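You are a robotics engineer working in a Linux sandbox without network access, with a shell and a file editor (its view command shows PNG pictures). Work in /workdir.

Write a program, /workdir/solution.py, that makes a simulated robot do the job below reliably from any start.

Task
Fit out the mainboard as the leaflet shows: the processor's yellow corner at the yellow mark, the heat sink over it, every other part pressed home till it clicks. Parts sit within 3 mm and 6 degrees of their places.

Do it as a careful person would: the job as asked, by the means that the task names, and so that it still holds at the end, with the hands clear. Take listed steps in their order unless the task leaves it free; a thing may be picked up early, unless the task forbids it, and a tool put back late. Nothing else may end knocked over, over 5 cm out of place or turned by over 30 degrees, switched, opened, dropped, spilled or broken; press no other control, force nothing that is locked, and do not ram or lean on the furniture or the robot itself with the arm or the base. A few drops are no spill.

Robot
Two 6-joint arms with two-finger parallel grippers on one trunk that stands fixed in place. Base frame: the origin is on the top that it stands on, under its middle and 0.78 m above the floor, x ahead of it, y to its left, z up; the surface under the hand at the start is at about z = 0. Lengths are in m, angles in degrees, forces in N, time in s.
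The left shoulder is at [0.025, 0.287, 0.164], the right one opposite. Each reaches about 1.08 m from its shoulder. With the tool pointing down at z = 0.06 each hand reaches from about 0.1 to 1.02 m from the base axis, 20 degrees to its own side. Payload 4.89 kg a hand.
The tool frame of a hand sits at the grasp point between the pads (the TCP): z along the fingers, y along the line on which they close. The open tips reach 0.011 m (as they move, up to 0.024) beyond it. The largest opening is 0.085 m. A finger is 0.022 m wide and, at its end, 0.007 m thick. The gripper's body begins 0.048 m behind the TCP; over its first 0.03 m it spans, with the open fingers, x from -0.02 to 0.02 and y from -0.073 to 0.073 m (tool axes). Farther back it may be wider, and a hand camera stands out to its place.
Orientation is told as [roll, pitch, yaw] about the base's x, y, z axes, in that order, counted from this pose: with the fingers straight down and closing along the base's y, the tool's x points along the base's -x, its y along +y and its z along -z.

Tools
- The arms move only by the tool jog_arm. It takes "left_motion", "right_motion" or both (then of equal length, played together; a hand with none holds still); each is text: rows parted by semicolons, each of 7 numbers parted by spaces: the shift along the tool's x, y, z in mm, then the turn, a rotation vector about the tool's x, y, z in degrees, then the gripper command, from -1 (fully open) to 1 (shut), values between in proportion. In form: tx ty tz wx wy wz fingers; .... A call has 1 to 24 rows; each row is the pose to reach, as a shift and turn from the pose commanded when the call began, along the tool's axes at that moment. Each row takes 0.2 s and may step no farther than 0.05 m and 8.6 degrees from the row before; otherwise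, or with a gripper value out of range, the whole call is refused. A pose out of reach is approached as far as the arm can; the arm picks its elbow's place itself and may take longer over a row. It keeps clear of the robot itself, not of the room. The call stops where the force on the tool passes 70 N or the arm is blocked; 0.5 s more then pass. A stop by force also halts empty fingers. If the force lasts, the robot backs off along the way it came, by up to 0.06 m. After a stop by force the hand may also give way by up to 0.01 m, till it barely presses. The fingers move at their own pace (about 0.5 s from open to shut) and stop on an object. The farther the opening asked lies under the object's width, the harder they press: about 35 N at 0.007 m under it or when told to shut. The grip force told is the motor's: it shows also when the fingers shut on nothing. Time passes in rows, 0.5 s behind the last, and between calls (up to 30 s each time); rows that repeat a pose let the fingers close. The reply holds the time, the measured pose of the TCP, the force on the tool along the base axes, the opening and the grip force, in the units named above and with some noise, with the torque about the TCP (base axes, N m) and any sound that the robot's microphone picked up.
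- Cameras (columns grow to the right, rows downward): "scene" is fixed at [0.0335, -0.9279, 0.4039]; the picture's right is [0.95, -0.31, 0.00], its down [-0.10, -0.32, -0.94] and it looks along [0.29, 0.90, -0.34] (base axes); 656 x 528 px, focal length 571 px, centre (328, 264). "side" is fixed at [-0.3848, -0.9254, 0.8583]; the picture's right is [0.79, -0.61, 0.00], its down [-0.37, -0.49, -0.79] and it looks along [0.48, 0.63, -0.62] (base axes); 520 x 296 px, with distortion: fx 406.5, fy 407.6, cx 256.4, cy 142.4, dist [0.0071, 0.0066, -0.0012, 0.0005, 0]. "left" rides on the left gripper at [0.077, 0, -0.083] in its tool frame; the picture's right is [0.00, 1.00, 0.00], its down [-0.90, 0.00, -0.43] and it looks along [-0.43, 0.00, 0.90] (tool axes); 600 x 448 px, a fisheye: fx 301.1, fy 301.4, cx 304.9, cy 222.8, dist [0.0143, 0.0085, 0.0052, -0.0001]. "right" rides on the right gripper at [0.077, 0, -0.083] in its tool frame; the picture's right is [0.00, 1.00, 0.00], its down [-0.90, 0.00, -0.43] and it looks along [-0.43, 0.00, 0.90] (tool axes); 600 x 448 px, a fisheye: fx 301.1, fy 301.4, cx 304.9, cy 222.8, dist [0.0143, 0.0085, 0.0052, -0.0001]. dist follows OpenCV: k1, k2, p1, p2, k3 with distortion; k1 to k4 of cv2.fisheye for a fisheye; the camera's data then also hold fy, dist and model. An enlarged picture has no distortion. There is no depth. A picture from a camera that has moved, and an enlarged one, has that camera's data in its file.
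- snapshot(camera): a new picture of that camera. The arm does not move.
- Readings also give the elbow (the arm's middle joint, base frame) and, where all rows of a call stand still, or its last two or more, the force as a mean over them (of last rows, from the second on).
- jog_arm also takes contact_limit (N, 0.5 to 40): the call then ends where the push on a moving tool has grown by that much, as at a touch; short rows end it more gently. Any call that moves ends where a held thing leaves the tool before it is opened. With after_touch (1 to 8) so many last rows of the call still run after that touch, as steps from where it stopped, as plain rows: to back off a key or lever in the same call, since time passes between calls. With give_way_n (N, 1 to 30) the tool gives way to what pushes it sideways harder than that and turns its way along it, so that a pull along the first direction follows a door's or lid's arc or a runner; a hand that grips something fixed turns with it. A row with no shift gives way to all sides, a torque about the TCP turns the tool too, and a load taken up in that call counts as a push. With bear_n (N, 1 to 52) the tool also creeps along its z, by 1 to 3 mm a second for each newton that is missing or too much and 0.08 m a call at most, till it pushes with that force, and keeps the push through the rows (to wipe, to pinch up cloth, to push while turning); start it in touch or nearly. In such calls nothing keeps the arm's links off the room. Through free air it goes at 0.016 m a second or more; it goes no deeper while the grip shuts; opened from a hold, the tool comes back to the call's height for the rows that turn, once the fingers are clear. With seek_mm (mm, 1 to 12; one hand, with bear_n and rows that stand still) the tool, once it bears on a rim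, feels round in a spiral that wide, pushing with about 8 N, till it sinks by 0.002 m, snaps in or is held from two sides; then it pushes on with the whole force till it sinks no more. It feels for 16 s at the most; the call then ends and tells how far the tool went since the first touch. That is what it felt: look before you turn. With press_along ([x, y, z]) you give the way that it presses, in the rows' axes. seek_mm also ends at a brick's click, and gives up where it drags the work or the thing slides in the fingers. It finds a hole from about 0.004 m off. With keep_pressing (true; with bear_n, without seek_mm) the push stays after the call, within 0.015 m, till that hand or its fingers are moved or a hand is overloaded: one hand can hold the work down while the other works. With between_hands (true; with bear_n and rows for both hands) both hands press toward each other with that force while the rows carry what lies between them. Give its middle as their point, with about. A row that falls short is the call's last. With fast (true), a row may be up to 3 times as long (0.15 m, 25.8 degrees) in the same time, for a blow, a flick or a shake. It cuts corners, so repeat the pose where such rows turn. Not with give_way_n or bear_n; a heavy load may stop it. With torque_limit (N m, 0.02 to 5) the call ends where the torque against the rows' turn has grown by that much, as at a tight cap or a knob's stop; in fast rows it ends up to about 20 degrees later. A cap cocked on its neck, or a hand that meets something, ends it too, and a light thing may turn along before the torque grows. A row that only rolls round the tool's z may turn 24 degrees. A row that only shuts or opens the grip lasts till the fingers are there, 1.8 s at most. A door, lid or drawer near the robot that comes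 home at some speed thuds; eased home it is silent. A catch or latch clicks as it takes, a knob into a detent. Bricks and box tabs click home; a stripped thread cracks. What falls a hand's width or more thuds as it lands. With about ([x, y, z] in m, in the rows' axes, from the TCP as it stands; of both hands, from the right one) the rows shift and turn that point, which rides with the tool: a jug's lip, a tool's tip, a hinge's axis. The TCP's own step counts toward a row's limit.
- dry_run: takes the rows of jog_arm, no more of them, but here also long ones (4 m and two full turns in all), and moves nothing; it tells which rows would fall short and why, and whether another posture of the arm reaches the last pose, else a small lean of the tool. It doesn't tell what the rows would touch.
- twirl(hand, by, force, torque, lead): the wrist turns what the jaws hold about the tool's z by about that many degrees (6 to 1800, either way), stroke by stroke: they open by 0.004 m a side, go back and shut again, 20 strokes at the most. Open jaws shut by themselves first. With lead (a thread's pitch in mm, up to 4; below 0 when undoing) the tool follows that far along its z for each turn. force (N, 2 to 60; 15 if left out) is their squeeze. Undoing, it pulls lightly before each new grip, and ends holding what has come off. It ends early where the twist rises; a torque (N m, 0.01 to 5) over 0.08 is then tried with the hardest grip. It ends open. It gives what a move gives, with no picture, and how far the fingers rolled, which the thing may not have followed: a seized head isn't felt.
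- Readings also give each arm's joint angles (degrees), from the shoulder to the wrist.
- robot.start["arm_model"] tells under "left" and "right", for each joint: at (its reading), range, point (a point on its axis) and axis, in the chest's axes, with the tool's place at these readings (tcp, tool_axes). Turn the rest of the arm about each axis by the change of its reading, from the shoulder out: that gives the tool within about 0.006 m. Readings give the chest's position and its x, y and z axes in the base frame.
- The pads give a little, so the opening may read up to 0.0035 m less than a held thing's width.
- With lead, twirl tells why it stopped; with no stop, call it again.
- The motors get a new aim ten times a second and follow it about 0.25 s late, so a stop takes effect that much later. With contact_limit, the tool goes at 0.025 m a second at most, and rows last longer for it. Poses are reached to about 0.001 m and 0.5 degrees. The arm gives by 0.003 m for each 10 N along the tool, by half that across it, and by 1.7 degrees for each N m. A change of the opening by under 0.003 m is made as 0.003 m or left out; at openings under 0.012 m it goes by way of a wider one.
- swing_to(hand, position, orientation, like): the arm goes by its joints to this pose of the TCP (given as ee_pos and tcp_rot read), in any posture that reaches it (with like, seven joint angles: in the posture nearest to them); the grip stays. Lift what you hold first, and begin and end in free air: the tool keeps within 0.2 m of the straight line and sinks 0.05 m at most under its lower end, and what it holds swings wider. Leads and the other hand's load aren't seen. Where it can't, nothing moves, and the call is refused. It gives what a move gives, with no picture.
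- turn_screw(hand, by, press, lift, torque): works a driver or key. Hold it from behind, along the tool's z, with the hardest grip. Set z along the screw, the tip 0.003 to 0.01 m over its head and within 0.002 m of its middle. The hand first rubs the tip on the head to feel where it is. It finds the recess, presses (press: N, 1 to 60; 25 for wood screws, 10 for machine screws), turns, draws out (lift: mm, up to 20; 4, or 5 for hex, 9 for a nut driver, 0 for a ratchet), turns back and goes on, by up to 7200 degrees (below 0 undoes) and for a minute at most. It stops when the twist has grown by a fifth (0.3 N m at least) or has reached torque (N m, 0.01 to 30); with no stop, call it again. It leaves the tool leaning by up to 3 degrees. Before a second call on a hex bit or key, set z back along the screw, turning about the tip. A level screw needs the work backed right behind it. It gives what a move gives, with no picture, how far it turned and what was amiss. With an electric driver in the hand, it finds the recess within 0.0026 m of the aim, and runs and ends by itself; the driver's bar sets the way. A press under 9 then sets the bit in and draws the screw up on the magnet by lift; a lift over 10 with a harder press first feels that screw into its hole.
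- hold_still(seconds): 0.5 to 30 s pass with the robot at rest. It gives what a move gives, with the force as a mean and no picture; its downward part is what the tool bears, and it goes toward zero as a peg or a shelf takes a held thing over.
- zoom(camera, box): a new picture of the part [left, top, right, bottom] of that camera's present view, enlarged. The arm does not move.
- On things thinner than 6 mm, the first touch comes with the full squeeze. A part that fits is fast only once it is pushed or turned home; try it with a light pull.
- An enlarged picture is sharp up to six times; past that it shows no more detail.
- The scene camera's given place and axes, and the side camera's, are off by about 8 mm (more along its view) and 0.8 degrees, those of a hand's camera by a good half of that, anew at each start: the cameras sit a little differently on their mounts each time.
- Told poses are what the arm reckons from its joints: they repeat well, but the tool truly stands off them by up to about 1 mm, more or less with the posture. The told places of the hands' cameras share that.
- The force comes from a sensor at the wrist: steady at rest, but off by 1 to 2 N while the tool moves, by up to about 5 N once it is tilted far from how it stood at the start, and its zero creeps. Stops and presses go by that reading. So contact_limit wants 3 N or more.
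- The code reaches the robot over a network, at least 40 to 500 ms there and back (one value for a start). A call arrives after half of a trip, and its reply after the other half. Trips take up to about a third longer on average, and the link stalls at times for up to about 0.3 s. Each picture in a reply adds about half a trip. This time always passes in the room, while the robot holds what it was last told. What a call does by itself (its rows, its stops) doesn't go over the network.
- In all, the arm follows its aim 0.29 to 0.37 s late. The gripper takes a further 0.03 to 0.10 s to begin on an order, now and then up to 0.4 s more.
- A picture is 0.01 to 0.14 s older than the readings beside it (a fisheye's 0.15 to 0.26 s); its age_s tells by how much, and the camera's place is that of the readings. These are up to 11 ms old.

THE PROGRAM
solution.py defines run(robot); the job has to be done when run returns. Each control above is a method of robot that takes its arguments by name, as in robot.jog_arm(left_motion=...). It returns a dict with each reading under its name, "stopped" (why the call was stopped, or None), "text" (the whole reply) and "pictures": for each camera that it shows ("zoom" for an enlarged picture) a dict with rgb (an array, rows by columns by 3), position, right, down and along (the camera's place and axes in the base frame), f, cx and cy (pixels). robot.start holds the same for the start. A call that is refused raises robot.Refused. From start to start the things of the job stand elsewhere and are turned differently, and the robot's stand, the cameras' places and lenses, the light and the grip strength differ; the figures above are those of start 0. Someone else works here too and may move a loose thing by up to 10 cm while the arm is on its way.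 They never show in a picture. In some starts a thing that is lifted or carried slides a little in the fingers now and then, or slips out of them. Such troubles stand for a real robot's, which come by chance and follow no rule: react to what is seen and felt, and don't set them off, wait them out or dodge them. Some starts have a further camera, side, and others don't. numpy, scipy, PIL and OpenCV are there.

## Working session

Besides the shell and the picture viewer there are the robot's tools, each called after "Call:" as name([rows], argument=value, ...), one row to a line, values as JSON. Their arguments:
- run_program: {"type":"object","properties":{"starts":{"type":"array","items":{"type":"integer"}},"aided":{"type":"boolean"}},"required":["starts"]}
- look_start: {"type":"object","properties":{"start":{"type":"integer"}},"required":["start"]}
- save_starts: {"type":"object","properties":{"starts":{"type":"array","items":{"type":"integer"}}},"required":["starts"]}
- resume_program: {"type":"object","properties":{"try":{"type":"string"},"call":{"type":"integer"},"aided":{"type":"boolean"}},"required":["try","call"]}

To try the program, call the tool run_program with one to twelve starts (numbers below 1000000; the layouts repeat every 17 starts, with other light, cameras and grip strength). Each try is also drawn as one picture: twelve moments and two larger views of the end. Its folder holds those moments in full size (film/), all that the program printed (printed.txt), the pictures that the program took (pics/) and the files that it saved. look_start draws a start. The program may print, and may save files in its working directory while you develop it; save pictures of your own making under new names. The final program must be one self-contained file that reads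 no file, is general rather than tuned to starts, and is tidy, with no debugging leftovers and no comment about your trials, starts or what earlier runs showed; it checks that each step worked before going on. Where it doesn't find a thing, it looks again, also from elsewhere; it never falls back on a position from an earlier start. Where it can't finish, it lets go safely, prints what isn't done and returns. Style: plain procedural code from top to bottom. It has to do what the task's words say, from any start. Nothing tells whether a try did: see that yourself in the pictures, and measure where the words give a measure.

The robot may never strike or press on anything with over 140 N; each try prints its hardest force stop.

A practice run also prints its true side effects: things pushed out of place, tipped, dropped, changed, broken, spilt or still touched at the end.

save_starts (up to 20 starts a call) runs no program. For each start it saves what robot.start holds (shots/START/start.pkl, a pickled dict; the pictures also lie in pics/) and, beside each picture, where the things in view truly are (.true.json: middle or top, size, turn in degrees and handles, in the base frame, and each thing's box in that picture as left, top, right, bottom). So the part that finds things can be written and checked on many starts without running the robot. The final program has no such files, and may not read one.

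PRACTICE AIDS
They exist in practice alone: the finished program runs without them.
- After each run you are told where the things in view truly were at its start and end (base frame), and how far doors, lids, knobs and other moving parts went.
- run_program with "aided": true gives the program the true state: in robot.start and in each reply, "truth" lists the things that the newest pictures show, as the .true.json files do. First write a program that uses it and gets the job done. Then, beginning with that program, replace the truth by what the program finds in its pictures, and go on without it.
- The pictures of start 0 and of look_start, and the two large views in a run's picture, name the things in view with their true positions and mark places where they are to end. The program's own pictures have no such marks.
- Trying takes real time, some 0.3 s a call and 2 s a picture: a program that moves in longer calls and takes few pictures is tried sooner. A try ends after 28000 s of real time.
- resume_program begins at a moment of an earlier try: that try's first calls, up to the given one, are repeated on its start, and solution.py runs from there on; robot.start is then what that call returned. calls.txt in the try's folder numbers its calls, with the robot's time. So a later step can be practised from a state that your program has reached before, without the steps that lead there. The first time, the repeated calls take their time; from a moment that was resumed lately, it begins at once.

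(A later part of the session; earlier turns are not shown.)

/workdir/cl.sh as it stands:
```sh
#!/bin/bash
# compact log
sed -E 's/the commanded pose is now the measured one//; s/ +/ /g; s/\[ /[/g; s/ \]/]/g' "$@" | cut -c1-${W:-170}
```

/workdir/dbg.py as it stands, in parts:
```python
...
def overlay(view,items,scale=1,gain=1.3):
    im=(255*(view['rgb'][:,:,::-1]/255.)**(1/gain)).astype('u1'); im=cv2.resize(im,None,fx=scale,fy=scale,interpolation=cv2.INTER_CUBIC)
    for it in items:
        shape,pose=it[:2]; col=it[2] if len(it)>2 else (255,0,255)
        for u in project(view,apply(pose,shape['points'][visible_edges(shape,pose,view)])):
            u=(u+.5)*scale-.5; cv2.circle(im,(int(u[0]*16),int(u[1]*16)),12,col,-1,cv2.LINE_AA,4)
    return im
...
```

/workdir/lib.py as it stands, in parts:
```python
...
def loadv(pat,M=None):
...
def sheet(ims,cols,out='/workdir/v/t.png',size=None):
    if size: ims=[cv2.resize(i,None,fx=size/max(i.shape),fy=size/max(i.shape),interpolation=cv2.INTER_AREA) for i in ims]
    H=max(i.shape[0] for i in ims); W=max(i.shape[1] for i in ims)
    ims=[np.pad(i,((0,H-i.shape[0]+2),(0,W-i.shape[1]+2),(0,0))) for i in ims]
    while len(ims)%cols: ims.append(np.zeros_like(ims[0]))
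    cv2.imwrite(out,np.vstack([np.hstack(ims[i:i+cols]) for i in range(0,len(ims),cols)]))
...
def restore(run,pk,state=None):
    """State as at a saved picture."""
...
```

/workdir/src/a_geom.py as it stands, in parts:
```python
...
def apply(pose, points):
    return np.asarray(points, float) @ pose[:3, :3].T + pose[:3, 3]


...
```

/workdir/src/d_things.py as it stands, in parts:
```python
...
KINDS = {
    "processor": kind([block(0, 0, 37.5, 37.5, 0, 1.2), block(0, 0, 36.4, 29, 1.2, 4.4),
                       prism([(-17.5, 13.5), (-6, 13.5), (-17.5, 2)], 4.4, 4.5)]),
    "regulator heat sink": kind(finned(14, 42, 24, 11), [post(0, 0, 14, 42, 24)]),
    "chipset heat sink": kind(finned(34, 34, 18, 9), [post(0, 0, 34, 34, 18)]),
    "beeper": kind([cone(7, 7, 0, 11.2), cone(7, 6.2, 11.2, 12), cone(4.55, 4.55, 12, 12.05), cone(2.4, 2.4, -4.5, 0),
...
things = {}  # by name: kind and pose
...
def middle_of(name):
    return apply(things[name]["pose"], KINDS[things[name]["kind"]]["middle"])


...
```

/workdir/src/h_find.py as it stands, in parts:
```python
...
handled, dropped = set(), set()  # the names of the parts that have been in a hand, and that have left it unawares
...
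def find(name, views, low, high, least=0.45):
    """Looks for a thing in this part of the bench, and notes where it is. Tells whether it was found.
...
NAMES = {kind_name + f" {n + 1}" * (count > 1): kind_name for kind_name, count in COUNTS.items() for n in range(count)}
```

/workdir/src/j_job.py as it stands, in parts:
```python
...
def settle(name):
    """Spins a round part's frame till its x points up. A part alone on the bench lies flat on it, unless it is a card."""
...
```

```bash
cd /workdir; for s in 0 1 2 3 4 5 6 7; do echo "## $s"; cat runs/035_start$s/log.txt | ./cl.sh | sed -e 's/before TRUE.*//' | cut -c1-140 | grep -E "VARI|hand_coin|touch \[|light|sought|seated|PLAN|TROUBLE|offset|shut|blocked" | head -34; done
```

```text
## 0
[4] VARIANT -45 3 -8
[10] == PLAN coin cell right (1, -45, 1) cost 3.98 to board [-129. -26. 17. 0. 0. 180.] cpu 2
[20] shut [297.8 -272.3 37.3] F [0.8 -0.7 -0.7] w 20.0 
[26] 005_hand_coincell moved [-0.2 0. 0.1 0. 0.5 0.] score 0.78 TRUE- [0.6 0.3 0.4] tilt 0 
[31] touch [275.1 -25.8 40.7] F [-0.3 -1. 0.3] w 20.0 touch [-0.6 -0.6 1.1 -0.3 0.1 -0.3]
[40] 006_seated_coincell moved [0.2 -0.2 -0.5 0.1 0.6 0.1] score 0.90 TRUE- [-0.1 -0.2 0.8] tilt 0
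[40] note offset [0.76 0.48 0.63 0.39 0.47 0.]
[44] == PLAN coin cell NONE cpu 5
## 1
[4] VARIANT -45 4 -7
[11] == PLAN coin cell right (1, -45, 1) cost 3.72 to board [-129. -26. 17. 0. 0. 180.] cpu 2
[21] shut [288.9 -280. 35.5] F [-1.2 -0.5 -0.4] w 20.0 
[28] 005_hand_coincell moved [-0.2 -0. 0. -0.1 0.4 -0.] score 0.75 TRUE- [0.4 0.5 -0.1] tilt 2 
[32] touch [275.3 -26.2 39.1] F [-0.8 -0.1 0.7] w 20.0 touch [-0.3 0.1 1.4 -0. 0. -0.]
[41] 006_seated_coincell moved [0.2 0.4 -0.3 0.1 0.7 -0.2] score 0.87 TRUE- [-0.4 -0.2 0.3] tilt 0
[41] note offset [0.49 0.29 1.06 0.16 0.7 0.]
[46] == PLAN coin cell NONE cpu 5
## 2
[4] VARIANT -30 3 -7
[11] == PLAN coin cell right (1, -30, 1) cost 3.78 to board [-129. -26. 17. -0. -0. -90.] cpu 2
[22] shut [283.8 -279.6 38.5] F [0.5 0.7 1.8] w 19.9 
[29] 005_hand_coincell moved [0. -0.3 -0.1 -0.3 -0. -0.] score 0.73 TRUE- [-0.4 -0.2 0.9] tilt 2 
[33] touch [265.9 -21.4 41.7] F [0.9 -0.2 2.3] w 19.9 touch [-0.2 -0.1 1. -0.1 -0.3 0.]
[42] 006_seated_coincell moved [-0.1 0.3 -0.3 0.1 0.1 0.] score 0.89 TRUE- [0.2 0.4 0.8] tilt 0
[42] note offset [-0.19 0.51 0.63 -0.15 0.11 -0.]
[47] == PLAN coin cell NONE cpu 5
## 3
[4] VARIANT -30 2 -8
[12] == PLAN coin cell right (1, -30, 1) cost 4.30 to board [-129. -26. 17. -0. -0. -90.] cpu 2
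[22] shut [283.2 -329.5 39.6] F [1.5 0.5 -0.9] w 20.0 
[29] 005_hand_coincell moved [0. -0.2 0.1 0.1 -0. -0.] score 0.78 TRUE- [0. 0.1 0.1] tilt 2 
[33] touch [266.1 -72.2 42.8] F [0.1 -0.1 0.2] w 20.0 touch [-0. 0.4 1.2 0.1 0.1 -0.3]
[42] 006_seated_coincell moved [0.1 0.2 -0.2 0.4 0.5 -0.1] score 0.84 TRUE- [-0.3 -0.2 0.5] tilt 0
[42] note offset [0.45 0.25 0.97 0.46 0.32 0.]
[46] == PLAN coin cell right (1, -30, 1) cost 4.30 to board [-129. -26. 17. -0. -0. -90.] cpu 5
[55] shut [266.6 -71.4 42.1] F [0.1 1. -0.5] w 19.6 
[58] 011_hand_coincell moved [0. -0.6 -0.1 -0.7 -0. -0.] score 0.72 TRUE- [0. 0.1 1.4] tilt 2 
[62] touch [266. -72.1 42.3] F [0.7 0.8 -0.3] w 19.6 touch [0.3 0.3 0.8 -0.1 -0.1 0.]
[70] 012_seated_coincell moved [-0.2 -0.1 0.8 -0.2 1.1 0.] score 0.80 TRUE- [0.2 0.7 -0.1] tilt 0
[70] note offset [0.06 -0.34 1.57 -0.36 1.21 -0.]
[75] == PLAN coin cell right (1, -30, 1) cost 4.30 to board [-129. -26. 17. -0. -0. -90.] cpu 8
[83] shut [266.3 -70.5 42.4] F [1.1 0.8 -1.3] w 19.6 
[86] 017_hand_coincell moved [0.1 0.1 0.1 0.4 -0.1 -0.] score 0.76 TRUE- [-0.1 0.2 -0.] tilt 5 
[90] touch [266. -72.1 43.] F [0.4 0. 0.9] w 19.6 touch [-0.2 -0.1 1.4 -0.2 0.1 -0.]
[98] 018_seated_coincell moved [-0. 0.3 -0.5 -1. 1.7 -0.1] score 0.88 TRUE- [0.1 -0.3 0.6] tilt 0
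[98] note offset [-0.2 0.47 0.88 -0.89 1.86 -0.01]
[103] == PLAN coin cell right (1, -30, 1) cost 4.30 to board [-129. -26. 17. 0. 0. 180.] cpu 11
[112] shut [270.2 -75.4 41.8] F [1.3 0.6 -1.4] w 19.6 
[115] 023_hand_coincell moved [-0. -0.1 0.1 -0.1 -0.2 -0.] score 0.76 TRUE- [-0. -0.2 0.6] tilt 2 
[120] touch [269.5 -75.9 42.2] F [0.8 0.8 0.2] w 19.6 touch [-0. -0.1 1. 0.2 -0.1 -0.3]
[128] 024_seated_coincell moved [0.4 0.4 -0.5 0.6 0.3 0.1] score 0.88 TRUE- [0. -0.4 0.9] tilt 0
[128] note offset [0.4 0.46 0.55 0.42 0.37 0.]
[133] == PLAN coin cell right (1, -30, 1) cost 4.30 to board [-129. -26. 17. -0. -0. -90.] cpu 15
[142] shut [267. -70.7 42.] F [1.1 0.1 -1.] w 19.6 
[145] 029_hand_coincell moved [0. -0.1 0.1 0.2 -0. -0.] score 0.76 TRUE- [0.3 0.4 -0.3] tilt 5 
[149] touch [266. -71.5 42.9] F [0.8 0.2 0.2] w 19.6 touch [-0.1 0. 1.9 0. 0.2 -0.]
[157] 030_seated_coincell moved [-0.1 0.3 -1. -0.8 1.8 -0.1] score 0.87 TRUE- [0.1 0.6 0.6] tilt 0
[157] note offset [-0.11 0.41 0.88 -0.66 1.82 -0.01]
[162] == PLAN coin cell right (1, -30, 1) cost 4.30 to board [-129. -26. 17. -0. -0. -90.] cpu 18
[170] shut [267.4 -69.9 42.7] F [0.9 0.4 -0.7] w 19.6 
[173] 035_hand_coincell moved [0. -0.1 -0.1 0.2 -0. -0.] score 0.78 TRUE- [0.1 0.3 -0.1] tilt 6 
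## 4
[4] VARIANT -45 4 -7
[11] == PLAN coin cell right (1, -45, 1) cost 3.72 to board [-129. -26. 17. -0. -0. -90.] cpu 2
[20] shut [289. -279.8 35.6] F [2.4 1. 2.9] w 20.1 
[27] 005_hand_coincell moved [0. 0.2 0.1 -0.3 -0. -0.] score 0.76 TRUE- [0.3 0.6 -0.1] tilt 0 
[30] touch [266.1 -16.2 40.7] F [2.3 -1.3 0.8] w 20.1 touch [0.6 -0.1 3. 0.1 -0.3 -0.]
[39] 006_seated_coincell moved [-0.1 -0.7 -1.3 -1.7 0.6 0.1] score 0.86 TRUE- [-0. 1. -0.2] tilt 0
[39] note offset [-0.17 -1.31 1.67 -1.97 0.48 -0.01]
[44] == PLAN coin cell NONE cpu 5
## 5
[5] VARIANT -45 3 -8
[15] == PLAN coin cell right (1, -45, 1) cost 3.98 to board [-129. -26. 17. 0. 0. 180.] cpu 2
[29] shut [281.5 -370.8 37.1] F [-0.2 2.6 -0.2] w 19.6 
[37] 005_hand_coincell moved [0. -0. 0.1 -0.1 0.3 -0.] score 0.78 TRUE- [0.7 0.3 -0.1] tilt 1 
[42] touch [274.9 -126.2 40.4] F [-0.3 2.9 1.3] w 19.6 touch [-0.6 -0. 1.1 0.3 0. -0.2]
[54] 006_seated_coincell moved [0.3 0.1 -0.3 -1. 0.3 -0.] score 0.88 TRUE- [-0.1 0.2 0.6] tilt 0
[54] note offset [0.87 0.09 0.78 -1.28 0.28 -0.]
[60] == PLAN coin cell right (1, -45, 1) cost 3.98 to board [-129. -26. 17. -0. -0. -90.] cpu 5
[73] shut [267.8 -116.1 39.1] F [-2.4 2.5 -3.8] w 19.9 
[77] 011_hand_coincell moved [0.1 0.2 0.1 0.1 -0.1 -0.] score 0.76 TRUE- [0.7 0.8 0.7] tilt 6 
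[83] touch [266.2 -117.3 40.6] F [-1.8 1.8 -2.7] w 19.9 touch [0.2 0.5 1.6 -0.1 0.1 -0.]
[95] 012_seated_coincell moved [-0.2 0.3 -0.6 -0.1 1.8 0.1] score 0.86 TRUE- [-0.1 0. 0.4] tilt 0
[95] note offset [0.28 0.11 0.96 0.01 1.87 0.]
[102] == PLAN coin cell right (1, -45, 1) cost 3.98 to board [-129. -26. 17. -0. -0. -90.] cpu 9
[114] shut [266.5 -116.9 39.2] F [-1.2 1.6 -3.] w 19.9 
[118] 017_hand_coincell moved [0. -0. 0.1 -0.3 -0. -0.] score 0.75 TRUE- [0.7 -0. 1.2] tilt 3 
[124] touch [265.6 -116.8 39.6] F [-1.7 1.3 -1.] w 19.9 touch [0. 0.4 1.1 0. -0.1 0.]
[135] 018_seated_coincell moved [-0.3 0.1 -0. 0.3 0.5 0.1] score 0.85 TRUE- [0.7 0. 0.4] tilt 0
[135] note offset [0.07 0.08 1.08 0.23 0.43 0.]
[142] == PLAN coin cell right (1, -45, 1) cost 3.98 to board [-129. -26. 17. -0. -0. -90.] cpu 12
[154] shut [266.1 -117.1 39.8] F [-1.1 2.7 -3.7] w 19.6 
[159] 023_hand_coincell moved [0. -0.3 0. -0.5 -0. -0.] score 0.77 TRUE- [0.2 0.2 0.5] tilt 0 
[165] touch [265.2 -117. 39.7] F [-1.6 2. -2.4] w 19.6 touch [-0. 0.1 0.6 0.2 -0.1 -0.3]
[176] 024_seated_coincell moved [-0.1 0.4 0.4 0. 0.7 0.1] score 0.87 TRUE- [-0.1 -0.1 0.4] tilt 0
[176] note offset [-0.05 0.44 1.02 -0.07 0.51 -0.]
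[183] == PLAN coin cell right (1, -45, 1) cost 3.98 to board [-129. -26. 17. 0. 0. 180.] cpu 15
[195] shut [274.4 -125.6 39.9] F [-0.2 2.4 -0.4] w 19.6 
[199] 029_hand_coincell moved [0. -0. 0.1 -0. 0.2 0.] score 0.78 TRUE- [-0.1 -0.1 0.8] tilt 1 
[205] touch [274.6 -125.9 40.] F [-0.3 2.3 1.6] w 19.6 touch [0. -0.3 1.1 -0. 0.2 0.]
[216] 030_seated_coincell moved [-0. -0.2 0.8 -0.4 0.6 0.1] score 0.85 TRUE- [0.5 0.1 -0.3] tilt 0
[216] note offset [-0.05 0.09 1.86 -0.4 0.45 -0.]
[223] == PLAN coin cell right (1, -45, 1) cost 3.98 to board [-129. -26. 17. -0. -0. -90.] cpu 19
[236] shut [267. -115.4 40.] F [-1.8 2.6 -3.8] w 19.6 
[240] 035_hand_coincell moved [0. 0.4 0.2 0.5 -0. -0.] score 0.78 TRUE- [-0. 0.9 -0.1] tilt 5 
## 6
[4] VARIANT -45 4 -7
[13] == PLAN coin cell right (1, -45, 1) cost 3.72 to board [-129. -26. 17. -0. -0. -90.] cpu 2
[25] shut [254.1 -347.3 35.4] F [0. 0.9 -1.3] w 20.0 
[32] 005_hand_coincell moved [0. -0.3 -0. -0.6 -0. -0.] score 0.73 TRUE- [-0. 0.6 0.9] tilt 1 
[36] touch [216.2 -66.7 38.3] F [2.8 -2.8 2.8] w 20.0 touch [-0.2 -0. 0.6 0. -0.2 0.]
[45] 006_seated_coincell moved [0.1 0.1 -0.1 -0.1 0.7 -0.] score 0.86 TRUE- [-0.3 0.1 0.9] tilt 0
[45] note offset [0.03 0.25 0.56 -0.29 0.7 -0.]
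[50] == PLAN coin cell NONE cpu 5
## 7
[4] VARIANT -30 3 -7
[14] == PLAN coin cell right (1, -30, 1) cost 3.78 to board [-129. -26. 17. -0. -0. -90.] cpu 2
[29] shut [259.7 -278.7 38.4] F [0.5 0.4 0.5] w 20.0 
[36] 005_hand_coincell moved [0.1 0.1 0.1 0.5 -0.1 -0.] score 0.77 TRUE- [-0.3 0.1 -0.4] tilt 0 
[42] touch [266.3 -20.9 41.7] F [0.9 -0.1 1.6] w 20.0 touch [-0. 0.1 1.2 -0. 0.1 0.1]
[52] 006_seated_coincell moved [0.1 0. -0.3 0.3 0.7 -0.1] score 0.86 TRUE- [-0.4 -0.3 0.4] tilt 0
[52] note offset [0.09 0.09 0.91 0.4 0.72 0.]
[59] == PLAN coin cell right (1, -30, 1) cost 3.78 to board [-129. -26. 17. -0. -0. -90.] cpu 5
[70] shut [266.5 -21.2 43.5] F [0.8 0.4 0.3] w 20.0 
[74] 011_hand_coincell moved [0. -0.3 -0.4 -0.3 -0.1 -0.] score 0.73 TRUE- [-0.4 0.7 -1.2] tilt 0 
[80] touch [266.6 -21. 43.6] F [0.8 -0.1 2.1] w 20.0 touch [-0.3 0.7 2.6 0.1 0.1 0.2]
[90] 012_seated_coincell moved [-0. 0.4 -1.1 -0.7 1.7 -0.1] score 0.85 TRUE- [-0.7 0.2 -0.2] tilt 0
[90] note offset [0.57 0.67 1.52 -0.62 1.54 -0.01]
[97] == PLAN coin cell NONE cpu 8
```

```bash
cd /workdir && cat src/h_find.py; sed -n 60,100p lib.py
```

```text
# ---------------------------------------------------------------- finding things

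MAT = np.array([92.0, 130, 166])
PALETTE = [("mat", MAT), ("mat", (45, 68, 92)), ("black", (35, 37, 41)), ("black", (55, 57, 60)), ("grey", (96, 101, 107)),
           ("pale", (145, 152, 156)), ("pale", (195, 212, 226)), ("cream", (180, 178, 158)), ("orange", (225, 118, 42)),
           ("orange", (130, 65, 22)), ("yellow", (200, 165, 60)), ("yellow", (70, 54, 16)), ("blue", (18, 42, 90)),
           ("blue", (55, 95, 165)), ("blue", (65, 82, 165)), ("blue", (50, 62, 101)), ("red", (150, 62, 58)), ("red", (66, 40, 42)),
           ("green", (40, 94, 64)), ("green", (88, 123, 99))]
TINTS = ["unseen", *dict(PALETTE)]
UPRIGHT, ON_SIDE, ON_END, UPSIDE_DOWN, LEANING = np.eye(4), turn(EY, 90), turn(EX, 90), turn(EY, 180), turn(EY, 25)


def numbers_of(tints):
    return [TINTS.index(tint) for tint in tints.split()]


def look(tints, body, attitudes=(UPRIGHT,), more="", rim=False, swing=180, marks=()):
    """How a thing stands out: the tints and the shape of its outline, how it may lie, and its other tints.

    With rim, the first piece is a plain border on which other things may lie. swing is how far it may be turned.
    marks are pieces, with their tints, that tell which way round it is.
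    """
    shape = make_shape(body, max(1.2, np.ptp(np.vstack(body), axis=0).max() / 30))
    return dict(tints=numbers_of(tints), all_tints=numbers_of(tints + " " + more), shape=shape, attitudes=attitudes,
                rim=rim, swing=swing, marks=marks)


def pieces_of(kind_name, count):
    return KINDS[kind_name]["shape"]["pieces"][:count]


ANY_FACE = (UPRIGHT, ON_SIDE, ON_END, UPSIDE_DOWN)
# In the order in which they are looked for: what has been found no longer misleads the search for the rest.
LOOKS = {
    "board": look("cream green blue black pale grey", [box(-162, 92, -138, 154, 0, 8), box(-150, 80, -114, 130, 8, 12)],
                  more="yellow", rim=True, marks=[(box(-150, 80, -114, 130, 11, 12), "green")]),
    "leaflet": look("cream pale grey green", pieces_of("leaflet", 2), more="black blue red orange yellow",
                    rim=True, swing=60),
    "round heat sink": look("pale black orange grey cream", [block(0, 0, 96, 96, 0, 3), block(0, 0, 56, 56, 27, 32)],
                            more="yellow", rim=True),
    "blue card": look("blue", pieces_of("blue card", 2)[1:], (ON_SIDE, inverse(ON_SIDE)), "pale"),
    "yellow card": look("yellow", pieces_of("yellow card", 2), (ON_SIDE, inverse(ON_SIDE)), "pale cream"),
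    "tray": look("grey", pieces_of("tray", 1)),
    "rack": look("pale grey red black", pieces_of("rack", 1), rim=True),
    "holder": look("pale grey", pieces_of("holder", 1)),
    "memory stick": look("red", [block(10, 0, 113, 5.2, 9, 35.6)], (ON_END, inverse(ON_END)), "black green pale",
                         marks=[(block(0, 0, 133, 1.3, 0, 4), "yellow"), (pieces_of("memory stick", 2)[1], "pale")]),
    "fan": look("black grey blue pale", pieces_of("fan", 1), (UPRIGHT, ON_SIDE)),
    "chipset heat sink": look("yellow", [block(0, 0, 34, 34, 0, 18)], ANY_FACE, "black"),
    "regulator heat sink": look("blue", [block(0, 0, 14, 42, 0, 24)], ANY_FACE, "black"),
    "processor": look("pale green yellow", pieces_of("processor", 2), (UPRIGHT, LEANING), "black",
                      marks=[(pieces_of("processor", 3)[2], "yellow orange")]),
    "push pin": look("orange", [cone(7, 7, 10, 24, sides=12), cone(5.5, 5.5, 0, 10, sides=12)], (ON_SIDE, UPSIDE_DOWN), "pale"),
    "coin cell": look("pale", [cone(10, 10, 0, 3.2, sides=12)], (UPRIGHT, LEANING), "black"),
    "beeper": look("black", [cone(7, 7, 0, 12, sides=12), cone(2.4, 2.4, -5.5, 0, sides=8)], (ON_SIDE, UPSIDE_DOWN), "pale"),
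}
FIXTURES = ("board", "tray", "rack", "holder")
gains = dict(left=np.ones(3), right=np.ones(3))  # by hand: what brings the mat to its usual colour
handled, dropped = set(), set()  # the names of the parts that have been in a hand, and that have left it unawares
PITCH = 2.0


def steady_attitudes(name):
    """How a part can be laid on the bench."""
    if "card" in name:
        return [inverse(ON_SIDE) @ turn(EZ, -KINDS[name]["slope"]), ON_SIDE]
    return [attitude for attitude in LOOKS[things[name]["kind"]]["attitudes"] if attitude[2, 2] > -0.5 and attitude is not LEANING]


def level_attitude(pose):
    """How a part would lie on the bare bench: on the face that is lowest in this pose."""
    faces = (UPRIGHT, UPSIDE_DOWN, ON_SIDE, inverse(ON_SIDE), ON_END, inverse(ON_END))
    return max(faces, key=lambda attitude: attitude[2, :3] @ pose[2, :3])


def is_upright(name):
    return level_attitude(things[name]["pose"]) is UPRIGHT


def set_gains(hand, views):
    colours = np.vstack([view["rgb"][::8, ::8].reshape(-1, 3) for view in views]).astype(float)
    red, green, blue = colours.T
    gains[hand] = MAT / np.median(colours[(blue > 1.4 * red) & (green > 1.2 * red) & (green > 50)], axis=0)


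def hue_space(rgb):
    red, green, blue = np.moveaxis(np.log(np.asarray(rgb, np.float32) + 15), -1, 0)
    return np.stack([red - green, blue - green, 0.33 * green], axis=-1)


def tints_of(view):
    """The tint of each pixel; none where the robot hides the bench."""
    if "tints" not in view:
        hues = hue_space(cv2.GaussianBlur(view["rgb"], (0, 0), 0.8) * gains[view["hand"]])
        nearest = cKDTree(hue_space([rgb for _, rgb in PALETTE])).query(hues)[1]
        view["tints"] = np.array([TINTS.index(tint) for tint, _ in PALETTE], np.uint8)[nearest]
        size, eye = view["tints"].shape[::-1], view["pose"][:3, 3]
        ways = rays(view, level_grid((4, 4), size, 0, 8)[..., :2])
        own = np.vstack([view["arms"], FOOT, carried(view["tool"], finger_solids(view["opening"], view["opening"]))])
        blocked = behind(own, eye + ways.reshape(-1, 3) * eye[2] / np.maximum(-ways.reshape(-1, 3)[:, 2:], 0.2), eye)
        view["tints"][cv2.resize(blocked.reshape(ways.shape[:2]).astype(np.float32), size) > 0.1] = 0
    return view["tints"]


def unexplained(view, name):
    """The view's tints without those of the other known things. A part that has been handled may lie on the board."""
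    tints = tints_of(view).copy()
    for other, thing in things.items():
        seen = LOOKS[thing["kind"]]
        skipped = other == name or in_hand(other) or other == "board" and name in handled
        for number, piece in enumerate([] if skipped else seen["shape"]["pieces"]):
            area = silhouette(view, thing["pose"], piece)
            if area.any():
                area = cv2.dilate(area, np.ones((5, 5))) > 0
                own = [n for n in seen["all_tints"] if n < TINTS.index("orange") or number > 0 or not seen["rim"]]
                tints[area] = np.where(np.isin(tints[area], own), TINTS.index("mat") * (thing["kind"] in FIXTURES), tints[area])
    return tints


def outline_view(view, name):
    """The view with only the outline of what has this thing's tints."""
    tints = unexplained(view, name)
    slit = 2 * int(1.6 * view["f"] / view["pose"][2, 3]) + 1
    marked = np.isin(tints, LOOKS[things[name]["kind"]]["tints"]).astype(np.float32)
    marked = cv2.morphologyEx(marked, cv2.MORPH_CLOSE, cv2.getStructuringElement(cv2.MORPH_ELLIPSE, (slit, slit)))
    marked[tints == 0] = np.nan
    return dict(view, outline=marked, edges=4 * cv2.GaussianBlur(marked, (7, 7), 1.5)[..., None])


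def resting(form, attitude):
    """The pose in which a shape lies on the bench in this attitude, with its middle over the origin."""
    corners = apply(attitude, form["corners"])
    low, high = corners.min(axis=0), corners.max(axis=0)
    return shift(*-(low + high)[:2] / 2, -low[2]) @ attitude


def from_above(outlines, grid):
    """For each point of a level grid, from -1 to 1: how far these views agree that it is inside their outlines."""
    seen = []
    for view in outlines:
        pixels = project(view, grid)
        seen.append(np.where(in_picture(view, pixels), sample(view["outline"], pixels), np.nan))
    return (np.nansum(2 * np.array(seen) - 1, axis=0) / (np.isfinite(seen).sum(axis=0) + 0.3)).astype(np.float32)


def board_middle(views):
    """Roughly where the board is, by its green; None if there is too little of that."""
    grid = level_grid(*bench_area(), 12, 5)
    green = [dict(view, outline=np.where(tints_of(view), tints_of(view) == TINTS.index("green"), np.float32("nan")))
             for view in views]
    share = cv2.blur(np.maximum(from_above(green, grid), 0), (49, 49), borderType=cv2.BORDER_CONSTANT)
    DEBUG("note", "green", share.max())
    return grid[share > 0.9 * share.max()].mean(axis=0) if share.max() > 0.08 else None


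def likely_poses(kind_name, outlines, low, high, floor):
    """For the few places at this height where the thing's outline best covers its tints: the poses to try there."""
    grid = level_grid(low, high, floor + 10, PITCH)
    plan = from_above(outlines, grid)
    form, radius = LOOKS[kind_name]["shape"], KINDS[kind_name]["radius"]
    half, rim = int(radius / PITCH) + 8, 2 * int(np.clip(radius / 10, 2, 6)) + 1
    poses, responses, turns = [], [], np.array(HANDLING.get(kind_name, {}).get("turns", [UPRIGHT]))
    for attitude in LOOKS[kind_name]["attitudes"]:
        for yaw in np.arange(-LOOKS[kind_name]["swing"], LOOKS[kind_name]["swing"], 30 if radius < 28 else 15 if radius < 60 else 7.5):
            pose = turn(EZ, yaw) @ resting(form, attitude)
            if all(np.abs(pose @ turns - other)[:, :3, :3].max(axis=(1, 2)).min() > 0.01 for other in poses):
                inside = np.zeros((2 * half + 1, 2 * half + 1), np.float32)
                corners = (apply(pose, form["corners"])[:, :2] / PITCH + half) * 16
                cv2.fillConvexPoly(inside, cv2.convexHull(corners.astype(np.int32)), 1, shift=4)
                around = cv2.dilate(inside, np.ones((rim, rim))) - inside
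                poses.append(pose)
                responses.append(cv2.filter2D(plan, -1, inside / inside.sum() - around / around.sum(),
                                              borderType=cv2.BORDER_CONSTANT).astype(np.float16).ravel())
    responses, spots, places = np.array(responses), grid.reshape(-1, 3)[:, :2], []
    while len(places) < 3 and responses.max() > 0.25:
        near = np.flatnonzero(np.linalg.norm(spots - spots[responses.max(axis=0).argmax()], axis=1) < 0.6 * radius + 5)
        values, best = responses[:, near].max(axis=1), near[responses[:, near].argmax(axis=1)]
        places.append([shift(*spots[best[n]], floor) @ poses[n] for n in np.argsort(-values)[:12] if values[n] > 0.75 * values.max()])
        responses[:, near] = 0
    return places


def likelihood(name, pose):
    """How well a loose part may be in this pose: not sunk into the bench or a plate, not inside a thing, not in the air."""
    form, others = KINDS[NAMES[name]], np.vstack([ROOM[:1], on_bench([name])])
    own, plates = carried(pose, form["solids"]), [solids_of(other)[:1] for other in FIXTURES if other in things]
    core = carried(pose @ shift(*form["middle"]), solid(0, 0, 0, 0, 0, 0))
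    return (np.interp(gap(own, np.vstack([ROOM[:1]] + plates), 1), (-10, -2), (0.67, 1))
            * np.interp(gap(core, others, 1), (-2, 0), (0.5, 1)) * np.interp(gap(own, others, 12), (3, 12), (1, 0.6)))


def raised(name, pose):
    """The pose lifted till a loose part is no longer inside a fixture or a fitted part."""
    below = np.vstack([ROOM[:1]] + [solids_of(other) for other in (*FIXTURES, *fitted) if other in things])
    while NAMES[name] in HANDLING and gap(carried(pose, KINDS[NAMES[name]]["solids"]), below, 1) < -0.3:
        pose = shift(z=0.5) @ pose
    return pose


def best_views(views, points, count):
    """The views that show a good part of these points from nearest by."""
    views = [view for view in views if in_picture(view, project(view, points), 10).mean() > 0.25]
    return sorted(views, key=lambda view: np.linalg.norm(view["pose"][:3, 3] - points.mean(axis=0)))[:count]


def silhouette(view, pose, piece):
    """The pixels that a convex piece covers."""
    area, corners = np.zeros(view["rgb"].shape[:2], np.uint8), apply(pose, piece)
    corners = corners[apply(inverse(view["pose"]), corners)[:, 2] > 20]
    if len(corners) > 2:
        cv2.fillConvexPoly(area, cv2.convexHull(project(view, corners).round().astype(np.int32)), 1)
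    return area


def filled(kind_name, pose, outlines, enough=1.0):
    """The share of a thing's silhouette that shows its tints; no view counts for more than enough."""
    form, shares, weights = LOOKS[kind_name]["shape"], [], []
    for view in outlines:
        inside = np.concatenate([view["outline"][silhouette(view, pose, piece) > 0] for piece in form["pieces"]])
        shown = 1.05 - behind(view["covers"], apply(pose, form["points"][::4]), view["pose"][:3, 3]).mean()
        shares.append(min(enough, np.nansum(inside) / (np.isfinite(inside).sum() + 1)))
        weights.append(shown * np.isfinite(inside).sum() + 1)
    return np.average(shares, weights=weights)


def marks_shown(kind_name, pose, views):
    """How many of a thing's marks these views show in their places."""
    shown = 0.0
    for piece, tints in LOOKS[kind_name]["marks"]:
        inside = np.concatenate([tints_of(view)[silhouette(view, pose, piece) > 0] for view in views])
        shown += min(1.0, 2 * np.isin(inside, numbers_of(tints)).sum() / (len(inside) + 1))
    return shown


def try_pose(name, pose, views, outlines, level=True, rough=True):
    """Fits the thing from this pose on: if that is rough, first by its outline; then by all its edges.

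    With level, it keeps its height and doesn't tilt. Gives a score and the pose.
    """
    kind_name = things[name]["kind"]
    form, size = LOOKS[kind_name]["shape"], max(1.0, KINDS[kind_name]["radius"] / 45)
    centre, count = apply(pose, KINDS[kind_name]["middle"]), 5 if size < 2 else 10
    views, outlines = (best_views(some, apply(pose, form["points"]), count) for some in (views, outlines))
    if not views:
        return 0.0, pose
    free = np.array([1, 1, not level, not level, not level, 1])
    pose, covered = fit_edges(form, pose, outlines, rough * free * [4, 4, 2, 5, 5, 10],
                              (6 * size, 4 * size, 3 * size, 2 * size, 2) if rough else (2,), shift(*centre))
    grain = max(0.5, 1.2 * np.linalg.norm(views[-1]["pose"][:3, 3] - centre) / views[-1]["f"])
    pose, score = fit_edges(KINDS[kind_name]["shape"], pose, views, free * [1, 1, 1, 2, 2, 2], (1.5 * size, 1.2, grain), shift(*centre))
    likely = (1 if level else 0.9) * (likelihood(name, pose) if kind_name in HANDLING else 1)
    score += 0.5 * covered + 0.2 * marks_shown(kind_name, pose, views)
    return score * filled(kind_name, pose, outlines, 0.45) / 0.45 * likely, pose


def usual_poses(kind_name):
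    """The poses of a part in those of its stands that no other part takes."""
    fixture, places = HANDLING.get(kind_name, {}).get("stands", (None, []))
    taken = [middle_of(other) for other in things if things[other]["kind"] == kind_name]
    return [pose for pose in things[fixture]["pose"] @ np.array(places)
            if np.linalg.norm(apply(pose, KINDS[kind_name]["middle"]) - taken, axis=1).min() > 8] if fixture in things else []


def levelled(kind_name, pose):
    """The pose tipped about the thing's middle till the face that is lowest lies level."""
    middle, up = apply(pose, KINDS[kind_name]["middle"]), pose[:3, :3] @ level_attitude(pose)[2, :3]
    return shift(*middle) @ turn(np.cross(up, EZ), angle_between(up, EZ)) @ shift(*-middle) @ pose


def tipped(kind_name, pose):
    """The pose tipped about the thing's middle, toward all sides."""
    middle = apply(pose, KINDS[kind_name]["middle"])
    return [shift(*middle) @ turn(spin[:3, 0], tilt) @ shift(*-middle) @ pose for spin in SPINS[::3] for tilt in (20, 45)]


def flipped(kind_name, pose):
    """The poses in which the thing has much the same outline, but is the other way round."""
    middle = LOOKS[kind_name]["shape"]["pieces"][0].mean(axis=0)
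    return [pose @ shift(*middle) @ turn(axis, 180) @ shift(*-middle) for axis in (EX, EY, EZ)]


def find(name, views, low, high, least=0.45):
    """Looks for a thing in this part of the bench, and notes where it is. Tells whether it was found.

    What has fallen may lie on top of other things, and aslant.
    """
    kind_name, before, fallen = NAMES[name], things.get(name), name in dropped
    things[name], loose = dict(kind=kind_name, pose=shift(z=-1000)), kind_name in HANDLING
    views = [with_covers(view, name) for view in views]
    outlines = [outline_view(view, name) for view in views]
    tried = [(0.0, UPRIGHT)]
    for pose in [] if fallen else usual_poses(kind_name):
        for start in [pose] + round_about(pose) * bool(before):
            score, fit = try_pose(name, start, views, outlines)
            tried.append((1.3 * score, fit))
    sure = max(score for score, _ in tried) > 0.9
    for rough in (True, False) if before else ():
        tried.append(try_pose(name, before["pose"], views, outlines, not loose, rough))
    for floor in [] if sure else [0, 14, 30, 50] if fallen else [0]:
        for number, poses in enumerate(likely_poses(kind_name, outlines, low, high, floor)):
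            if number + floor == 0 or max(score for score, _ in tried) < 0.7:
                tried += [try_pose(name, raised(name, pose), views, outlines, level)
                          for pose in poses for level in {not floor, not loose}]
    for _, pose in sorted(tried, key=lambda entry: -entry[0])[:3] if fallen else []:
        tried += [try_pose(name, start, views, outlines, False) for start in tipped(kind_name, pose)]
        tried.append(try_pose(name, levelled(kind_name, pose), views, outlines, True, False))
    for start in flipped(kind_name, max(tried, key=lambda entry: entry[0])[1]) if fallen else []:
        fits = [try_pose(name, start, views, outlines, False, rough) for rough in (True, False)]
        tried += [(0.95 * score, fit) for score, fit in fits]
    score, things[name]["pose"] = max(tried, key=lambda entry: entry[0])
    DEBUG("find", name, tried)
    if score < least:
        del things[name]
        things.update({name: before} if before else {})
    return score >= least


def mark_changes(view, first):
    """Lets what looks in this picture as it did in an earlier one from the same place count as bare mat."""
    pixels = level_grid((0, 0), view["rgb"].shape[1::-1], 0, 1)[..., :2]
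    before = sample(first["rgb"], project(first, on_level(view, pixels, 12)))
    change = hue_space(cv2.GaussianBlur(view["rgb"], (0, 0), 1.2)) - hue_space(cv2.GaussianBlur(before, (0, 0), 1.2))
    changed = np.linalg.norm(change - np.median(change, axis=(0, 1)), axis=2) > 0.12
    changed = cv2.morphologyEx(changed.astype(np.uint8), cv2.MORPH_OPEN, np.ones((3, 3)))
    changed = cv2.morphologyEx(changed, cv2.MORPH_CLOSE, np.ones((7, 7)))
    for name in handled - dropped:
        changed |= silhouette(view, things[name]["pose"], KINDS[NAMES[name]]["shape"]["corners"])
    tints_of(view)[(changed == 0) & (tints_of(view) > 0)] = TINTS.index("mat")
    DEBUG("change", view, before, changed)


def changes_since(firsts):
    """Takes these pictures again, to look at what has changed."""
    views = []
    for first in sorted(firsts, key=lambda view: view["hand"] != now["hand"]):
        for view in look_from(first["hand"], first["tool"], first["subject"]):
            mark_changes(view, first)
            views.append(view)
    return views


def bench_area():
    """The corners of the part of the bench that belongs to this job."""
    y = things["board"]["pose"][1, 3] if "board" in things else 0
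    return np.array([-20, y - 560]), np.array([790, y + 590])


COUNTS = {kind_name: max(1, [step[0] for step in JOB].count(kind_name)) for kind_name in LOOKS}
NAMES = {kind_name + f" {n + 1}" * (count > 1): kind_name for kind_name, count in COUNTS.items() for n in range(count)}
def whynot(name):
    T=things[name]['pose']; k=things[name]['kind']; turns=np.array(HANDLING[k]['turns'])
    if HANDLING[k]['turns'] is SPINS: turns=turn(EZ,heading(T[2,:3]))@turns
    print(name,middle_of(name).round(0),'up',T[2,:3],'z',T[:3,2],'lowest %.1f'%apply(T,KINDS[k]['shape']['corners'])[:,2].min(),{n:round(float(g),1) for n in things if n!=name and (g:=gap(solids_of(name),solids_of(n),25))<25})
    for h in HANDS:
        ar=all_round(h,[name]); best=[]; known={}
        for g in HANDLING[k]['grasps']:
            if gap(carried(g["pose"], finger_solids(g["width"] + 2, g["width"] + 6)), KINDS[k]['solids'], 1) < 0.9: continue
            for n,t in enumerate(turns):
                if lean_costs((T@t)[None],g,62,0)[0]<9 and abs((T@t@g['pose'])[2,1])<.5:
                    tool=T@t@g['pose']; key=(n,g['way'])
                    if key not in known: known[key]=min(arm_room(h,p,ar) for p in (tool,tool@shift(z=-45)))
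                    best.append((min(known[key]/3,gap(carried(tool,finger_solids(g['width'],g['width']+4)),ar,4)-.5),round(known[key]),g['way'],n))
        best.sort(key=lambda b:-b[0]); print('   ',h,[(round(float(b[0]),1),*b[1:]) for b in best[:3]],'ways ok',sorted({b[2][1] for b in best if b[0]>0}))
def restore(run,pk,state=None):
    """State as at a saved picture."""
    exec(open('/workdir/mock.py').read(),globals())
    d=f'/workdir/runs/{run}'; v=loadv(f'{d}/{pk}*.pkl')[0]
    sts=[pickle.load(open(f,'rb')) for f in sorted(glob.glob(d+'/state*.pk'))]
    st=sts[state if state is not None else -1]
    things.clear(); things.update(v['things']); fitted.clear(); fitted.update(st['fitted']); mount.update(st['mount']); gains.update(st['gains'])
    s=int(run.split('start')[1])%17; m=Mock(pickle.load(open(f'/workdir/shots/{s}/start.pkl','rb')))
    now.update(robot=m,reply=m.start,hand=v['hand']); return v
```

```bash
cd /workdir && cat t25.py t20.py t10.py par.sh | cut -c1-260
```

```text
exec(open('lib.py').read())
VERB=False
def tf(run,pk,st,name,start=None):
    restore(run,pk,st); vs=loadv(f'runs/{run}/{pk}*.pkl'); handled.add(name); dropped.add(name)
    if start is not None: things[name]['pose']=start
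    c=middle_of(name); r=KINDS[NAMES[name]]['radius']; t=time.time()
    keepd=globals()['DEBUG']; globals()['DEBUG']=lambda tag,*a: print(sorted([round(float(x[0]),2) for x in a[1]],reverse=True)[:4]) if tag=='find' else None
    ok=find(name,vs,c-1.5*r-25,c+1.5*r+25); T=things[name]['pose']
    print(run,pk,ok,middle_of(name).round(1),'up',T[:3,2],'x',T[:3,0],'%.0fs'%(time.time()-t))
    return [overlay(v,[(KINDS[NAMES[name]]['shape'],T)]) for v in vs[:2]]
if __name__=='__main__':
    ims=tf('031_start40','221_close',17,'blue card')+tf('031_start40','228_close',17,'blue card')+tf('031_start36','076_close',5,'coin cell')
    sheet(ims,3,size=450)
exec(open('lib.py').read())
def hover_tips(name,spots,costs):
    for n in np.argsort(costs)[:4]: print('  ',P(spots[n]).round(0),round(costs[n],1))
    return None,None
for run,pk,st,n in (('030_start10','105_close',7,'memory stick 2'),('030_start33','186_close',-1,'blue card'),('025_start16','127_close',9,'memory stick 2')):
    restore(run,pk,st); t=time.time(); print(n,middle_of(n)); nudge(n); print(time.time()-t)
import time,pickle,sys,glob
for f in sorted(glob.glob('/workdir/src/*.py')): exec(compile(open(f).read(),f,'exec'))
exec(open('mock.py').read()); np.set_printoptions(suppress=True,precision=2,linewidth=200)
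s=int(sys.argv[1]); OUT=[]; G=[None]
def short(n): return n.replace(' heat sink','').replace('memory ','').replace('push ','').replace(' ','')
def DEBUG(tag,*a):
    if tag=='plan':
        name,plan,fx,places=a; OUT.append(f"{short(name)}>{fx and fx[:4]}"+(f"({plan[0][0]}{plan[1]['way'][1]})" if plan else '(NONE)')); G[0]=plan and plan[1]
    elif tag=='note' and a[0] in('TROUBLE','no move','putting back'): OUT.append('!!'+str(a))
def zoom(hand,points): now['robot'].pics+=1; return {}
def fit_thing(name,*a,**k): return things[name]['pose'],1.0
def see_in_hand(hand,aside=False):
    n=held[hand][0]; things[n]['pose']=tool_of(hand)@held[hand][1]
    if aside: t=now['robot'].r['clock']; look_round(OTHER[hand],outline_of(n),n); park(OTHER[hand],ASIDE); now['hand']=hand; OUT.append('aside card %.0f %s'%(now['robot'].r['clock']-t,is_parked(OTHER[hand],ASIDE)))
def find(*a,**k): return True
def filled(*a): return 1
def force_on(h): return np.zeros(3)
def edges_on(*a): return 0
def with_covers(v,n): return v
def outline_view(*a): return 0
def press(hand,*a,**k): now['clicks']+=1
def look_over_bench(): things.update(pickle.load(open(sorted(f for f in glob.glob('runs/0[23]*/state00.pk') if int(f.split('start')[1].split('/')[0])%17==s)[-1],'rb'))['things']); now['hand']='right'; return []
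_o=opening_of
def opening_of(hand): return max(_o(hand),G[0]['width'] if G[0] and opening_asked[hand]<G[0]["width"]-1 else 0)
_s=slide
def slide(hand,goal,stride=20,**o): return _s(hand,shift(z=(aim_of(hand)-goal)[2,3]-4-HANDLING[NAMES[held[hand][0]]]['entry'])@goal if stride==3 else goal,stride,**o)
_l=look_round
def look_round(hand,points,name=None,count=2,*a):
    v=_l(hand,points,name,count,*a)
    if len(v)<count: OUT.append(f'[{len(v)} views {name} {hand}]')
    return v
_r=route
def route(hand,goal):
    r=_r(hand,goal)
    if r is None and held[hand] and len(sys.argv)>2:
        ar=np.vstack([standing_about(),arm_solids(OTHER[hand])]); st=aim_of(hand)
        print('NOROUTE',hand,st[:3,3],joints_for(hand,st).round(0),'->',goal[:3,3],why(hand,goal,ar)); pickle.dump((things,held,now['reply'],commanded,opening_asked,goal,hand),open('noroute.pk','wb')); sys.exit()
    return r
m=Mock(pickle.load(open(f'shots/{s}/start.pkl','rb'))); t0=time.time(); run(m); print(s,'calls',m.calls,'pics',m.pics,'clock %.0f cpu %.0f'%(m.r['clock'],time.time()-t0),' '.join(o for o in OUT if '>boar' not in o and '>roun' not in o or 'card' in o))
#!/bin/bash
# par.sh script starts...
f=$1; shift; printf '%s\n' "$@" | OMP_NUM_THREADS=1 OPENBLAS_NUM_THREADS=1 xargs -P2 -n1 python3 $f
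```

```bash
cd /workdir && cat > t31.py <<'EOF'
exec(open('lib.py').read())
VERB=False
def tf(run,pk,st,name):
    restore(run,pk,st); vs=loadv(f'runs/{run}/{pk}*.pkl'); handled.add(name); dropped.add(name)
    c=middle_of(name); r=KINDS[NAMES[name]]['radius']
    def D(tag,*a):
        if tag=='find':
            for s,T in sorted(a[1],key=lambda x:-x[0])[:5]: print('   %.2f'%s,apply(T,KINDS[NAMES[name]]['middle']).round(1),T[:3,2])
            lv=[(s,T) for s,T in a[1] if abs(T[2,2])>.9999]; s,T=max(lv,key=lambda x:x[0]); print('   level %.2f'%s,apply(T,KINDS[NAMES[name]]['middle']).round(1))
    globals()['DEBUG']=D
    ok=find(name,vs,c-1.5*r-25,c+1.5*r+25); settle(name); T=things[name]['pose']
    print(run,pk,ok,middle_of(name).round(1),'up',T[:3,2],'x',T[:3,0])
    return [overlay(v,[(KINDS[NAMES[name]]['shape'],T)]) for v in vs[:2]]
if __name__=='__main__':
    ims=tf('034_start77','066_close',4,'coin cell')+tf('034_start77','059_close',4,'coin cell')+tf('034_start77','064_close',4,'coin cell')
    sheet(ims,2,size=520)
EOF
python3 t31.py
```

```text
   1.15 [258.   -3.9  13.6] [-0. -0.  1.]
   1.14 [258.   -3.9  13.6] [0. 0. 1.]
   1.12 [258.   -3.9  13.4] [-0. -0.  1.]
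   1.09 [258.   -4.   13.1] [-0. -0.  1.]
   1.08 [257.9  -3.9  13.4] [-0.13  0.01  0.99]
   level 1.15 [258.   -3.9  13.6]
034_start77 066_close True [258.   -3.9  13.6] up [-0. -0.  1.] x [0.68 0.73 0.  ]
   0.93 [264.5 -23.7  20.3] [ 0. -0.  1.]
   0.92 [264.3 -23.5  20.4] [ 0.26 -0.27  0.93]
   0.92 [264.2 -23.4  20. ] [ 0.17 -0.13  0.98]
   0.92 [264.4 -23.6  20.8] [ 0. -0.  1.]
   0.92 [264.3 -23.6  20.6] [ 0.14 -0.3   0.94]
   level 0.93 [264.5 -23.7  20.3]
034_start77 059_close True [264.5 -23.7  20.3] up [ 0. -0.  1.] x [-0.71  0.71  0.  ]
   1.09 [251.6 -14.8  18.2] [-0.4   0.38  0.84]
   1.07 [251.6 -14.8  18.2] [-0.41  0.39  0.83]
   1.06 [251.5 -14.6  18.7] [-0.44  0.35  0.83]
   1.06 [251.5 -14.6  18.6] [-0.45  0.35  0.82]
   1.06 [251.5 -14.6  18.6] [-0.43  0.33  0.84]
   level 0.84 [251.5 -14.8  18.2]
034_start77 064_close True [251.6 -14.8  18.2] up [-0.4   0.38  0.84] x [ 0.6  -0.58  0.55]
```

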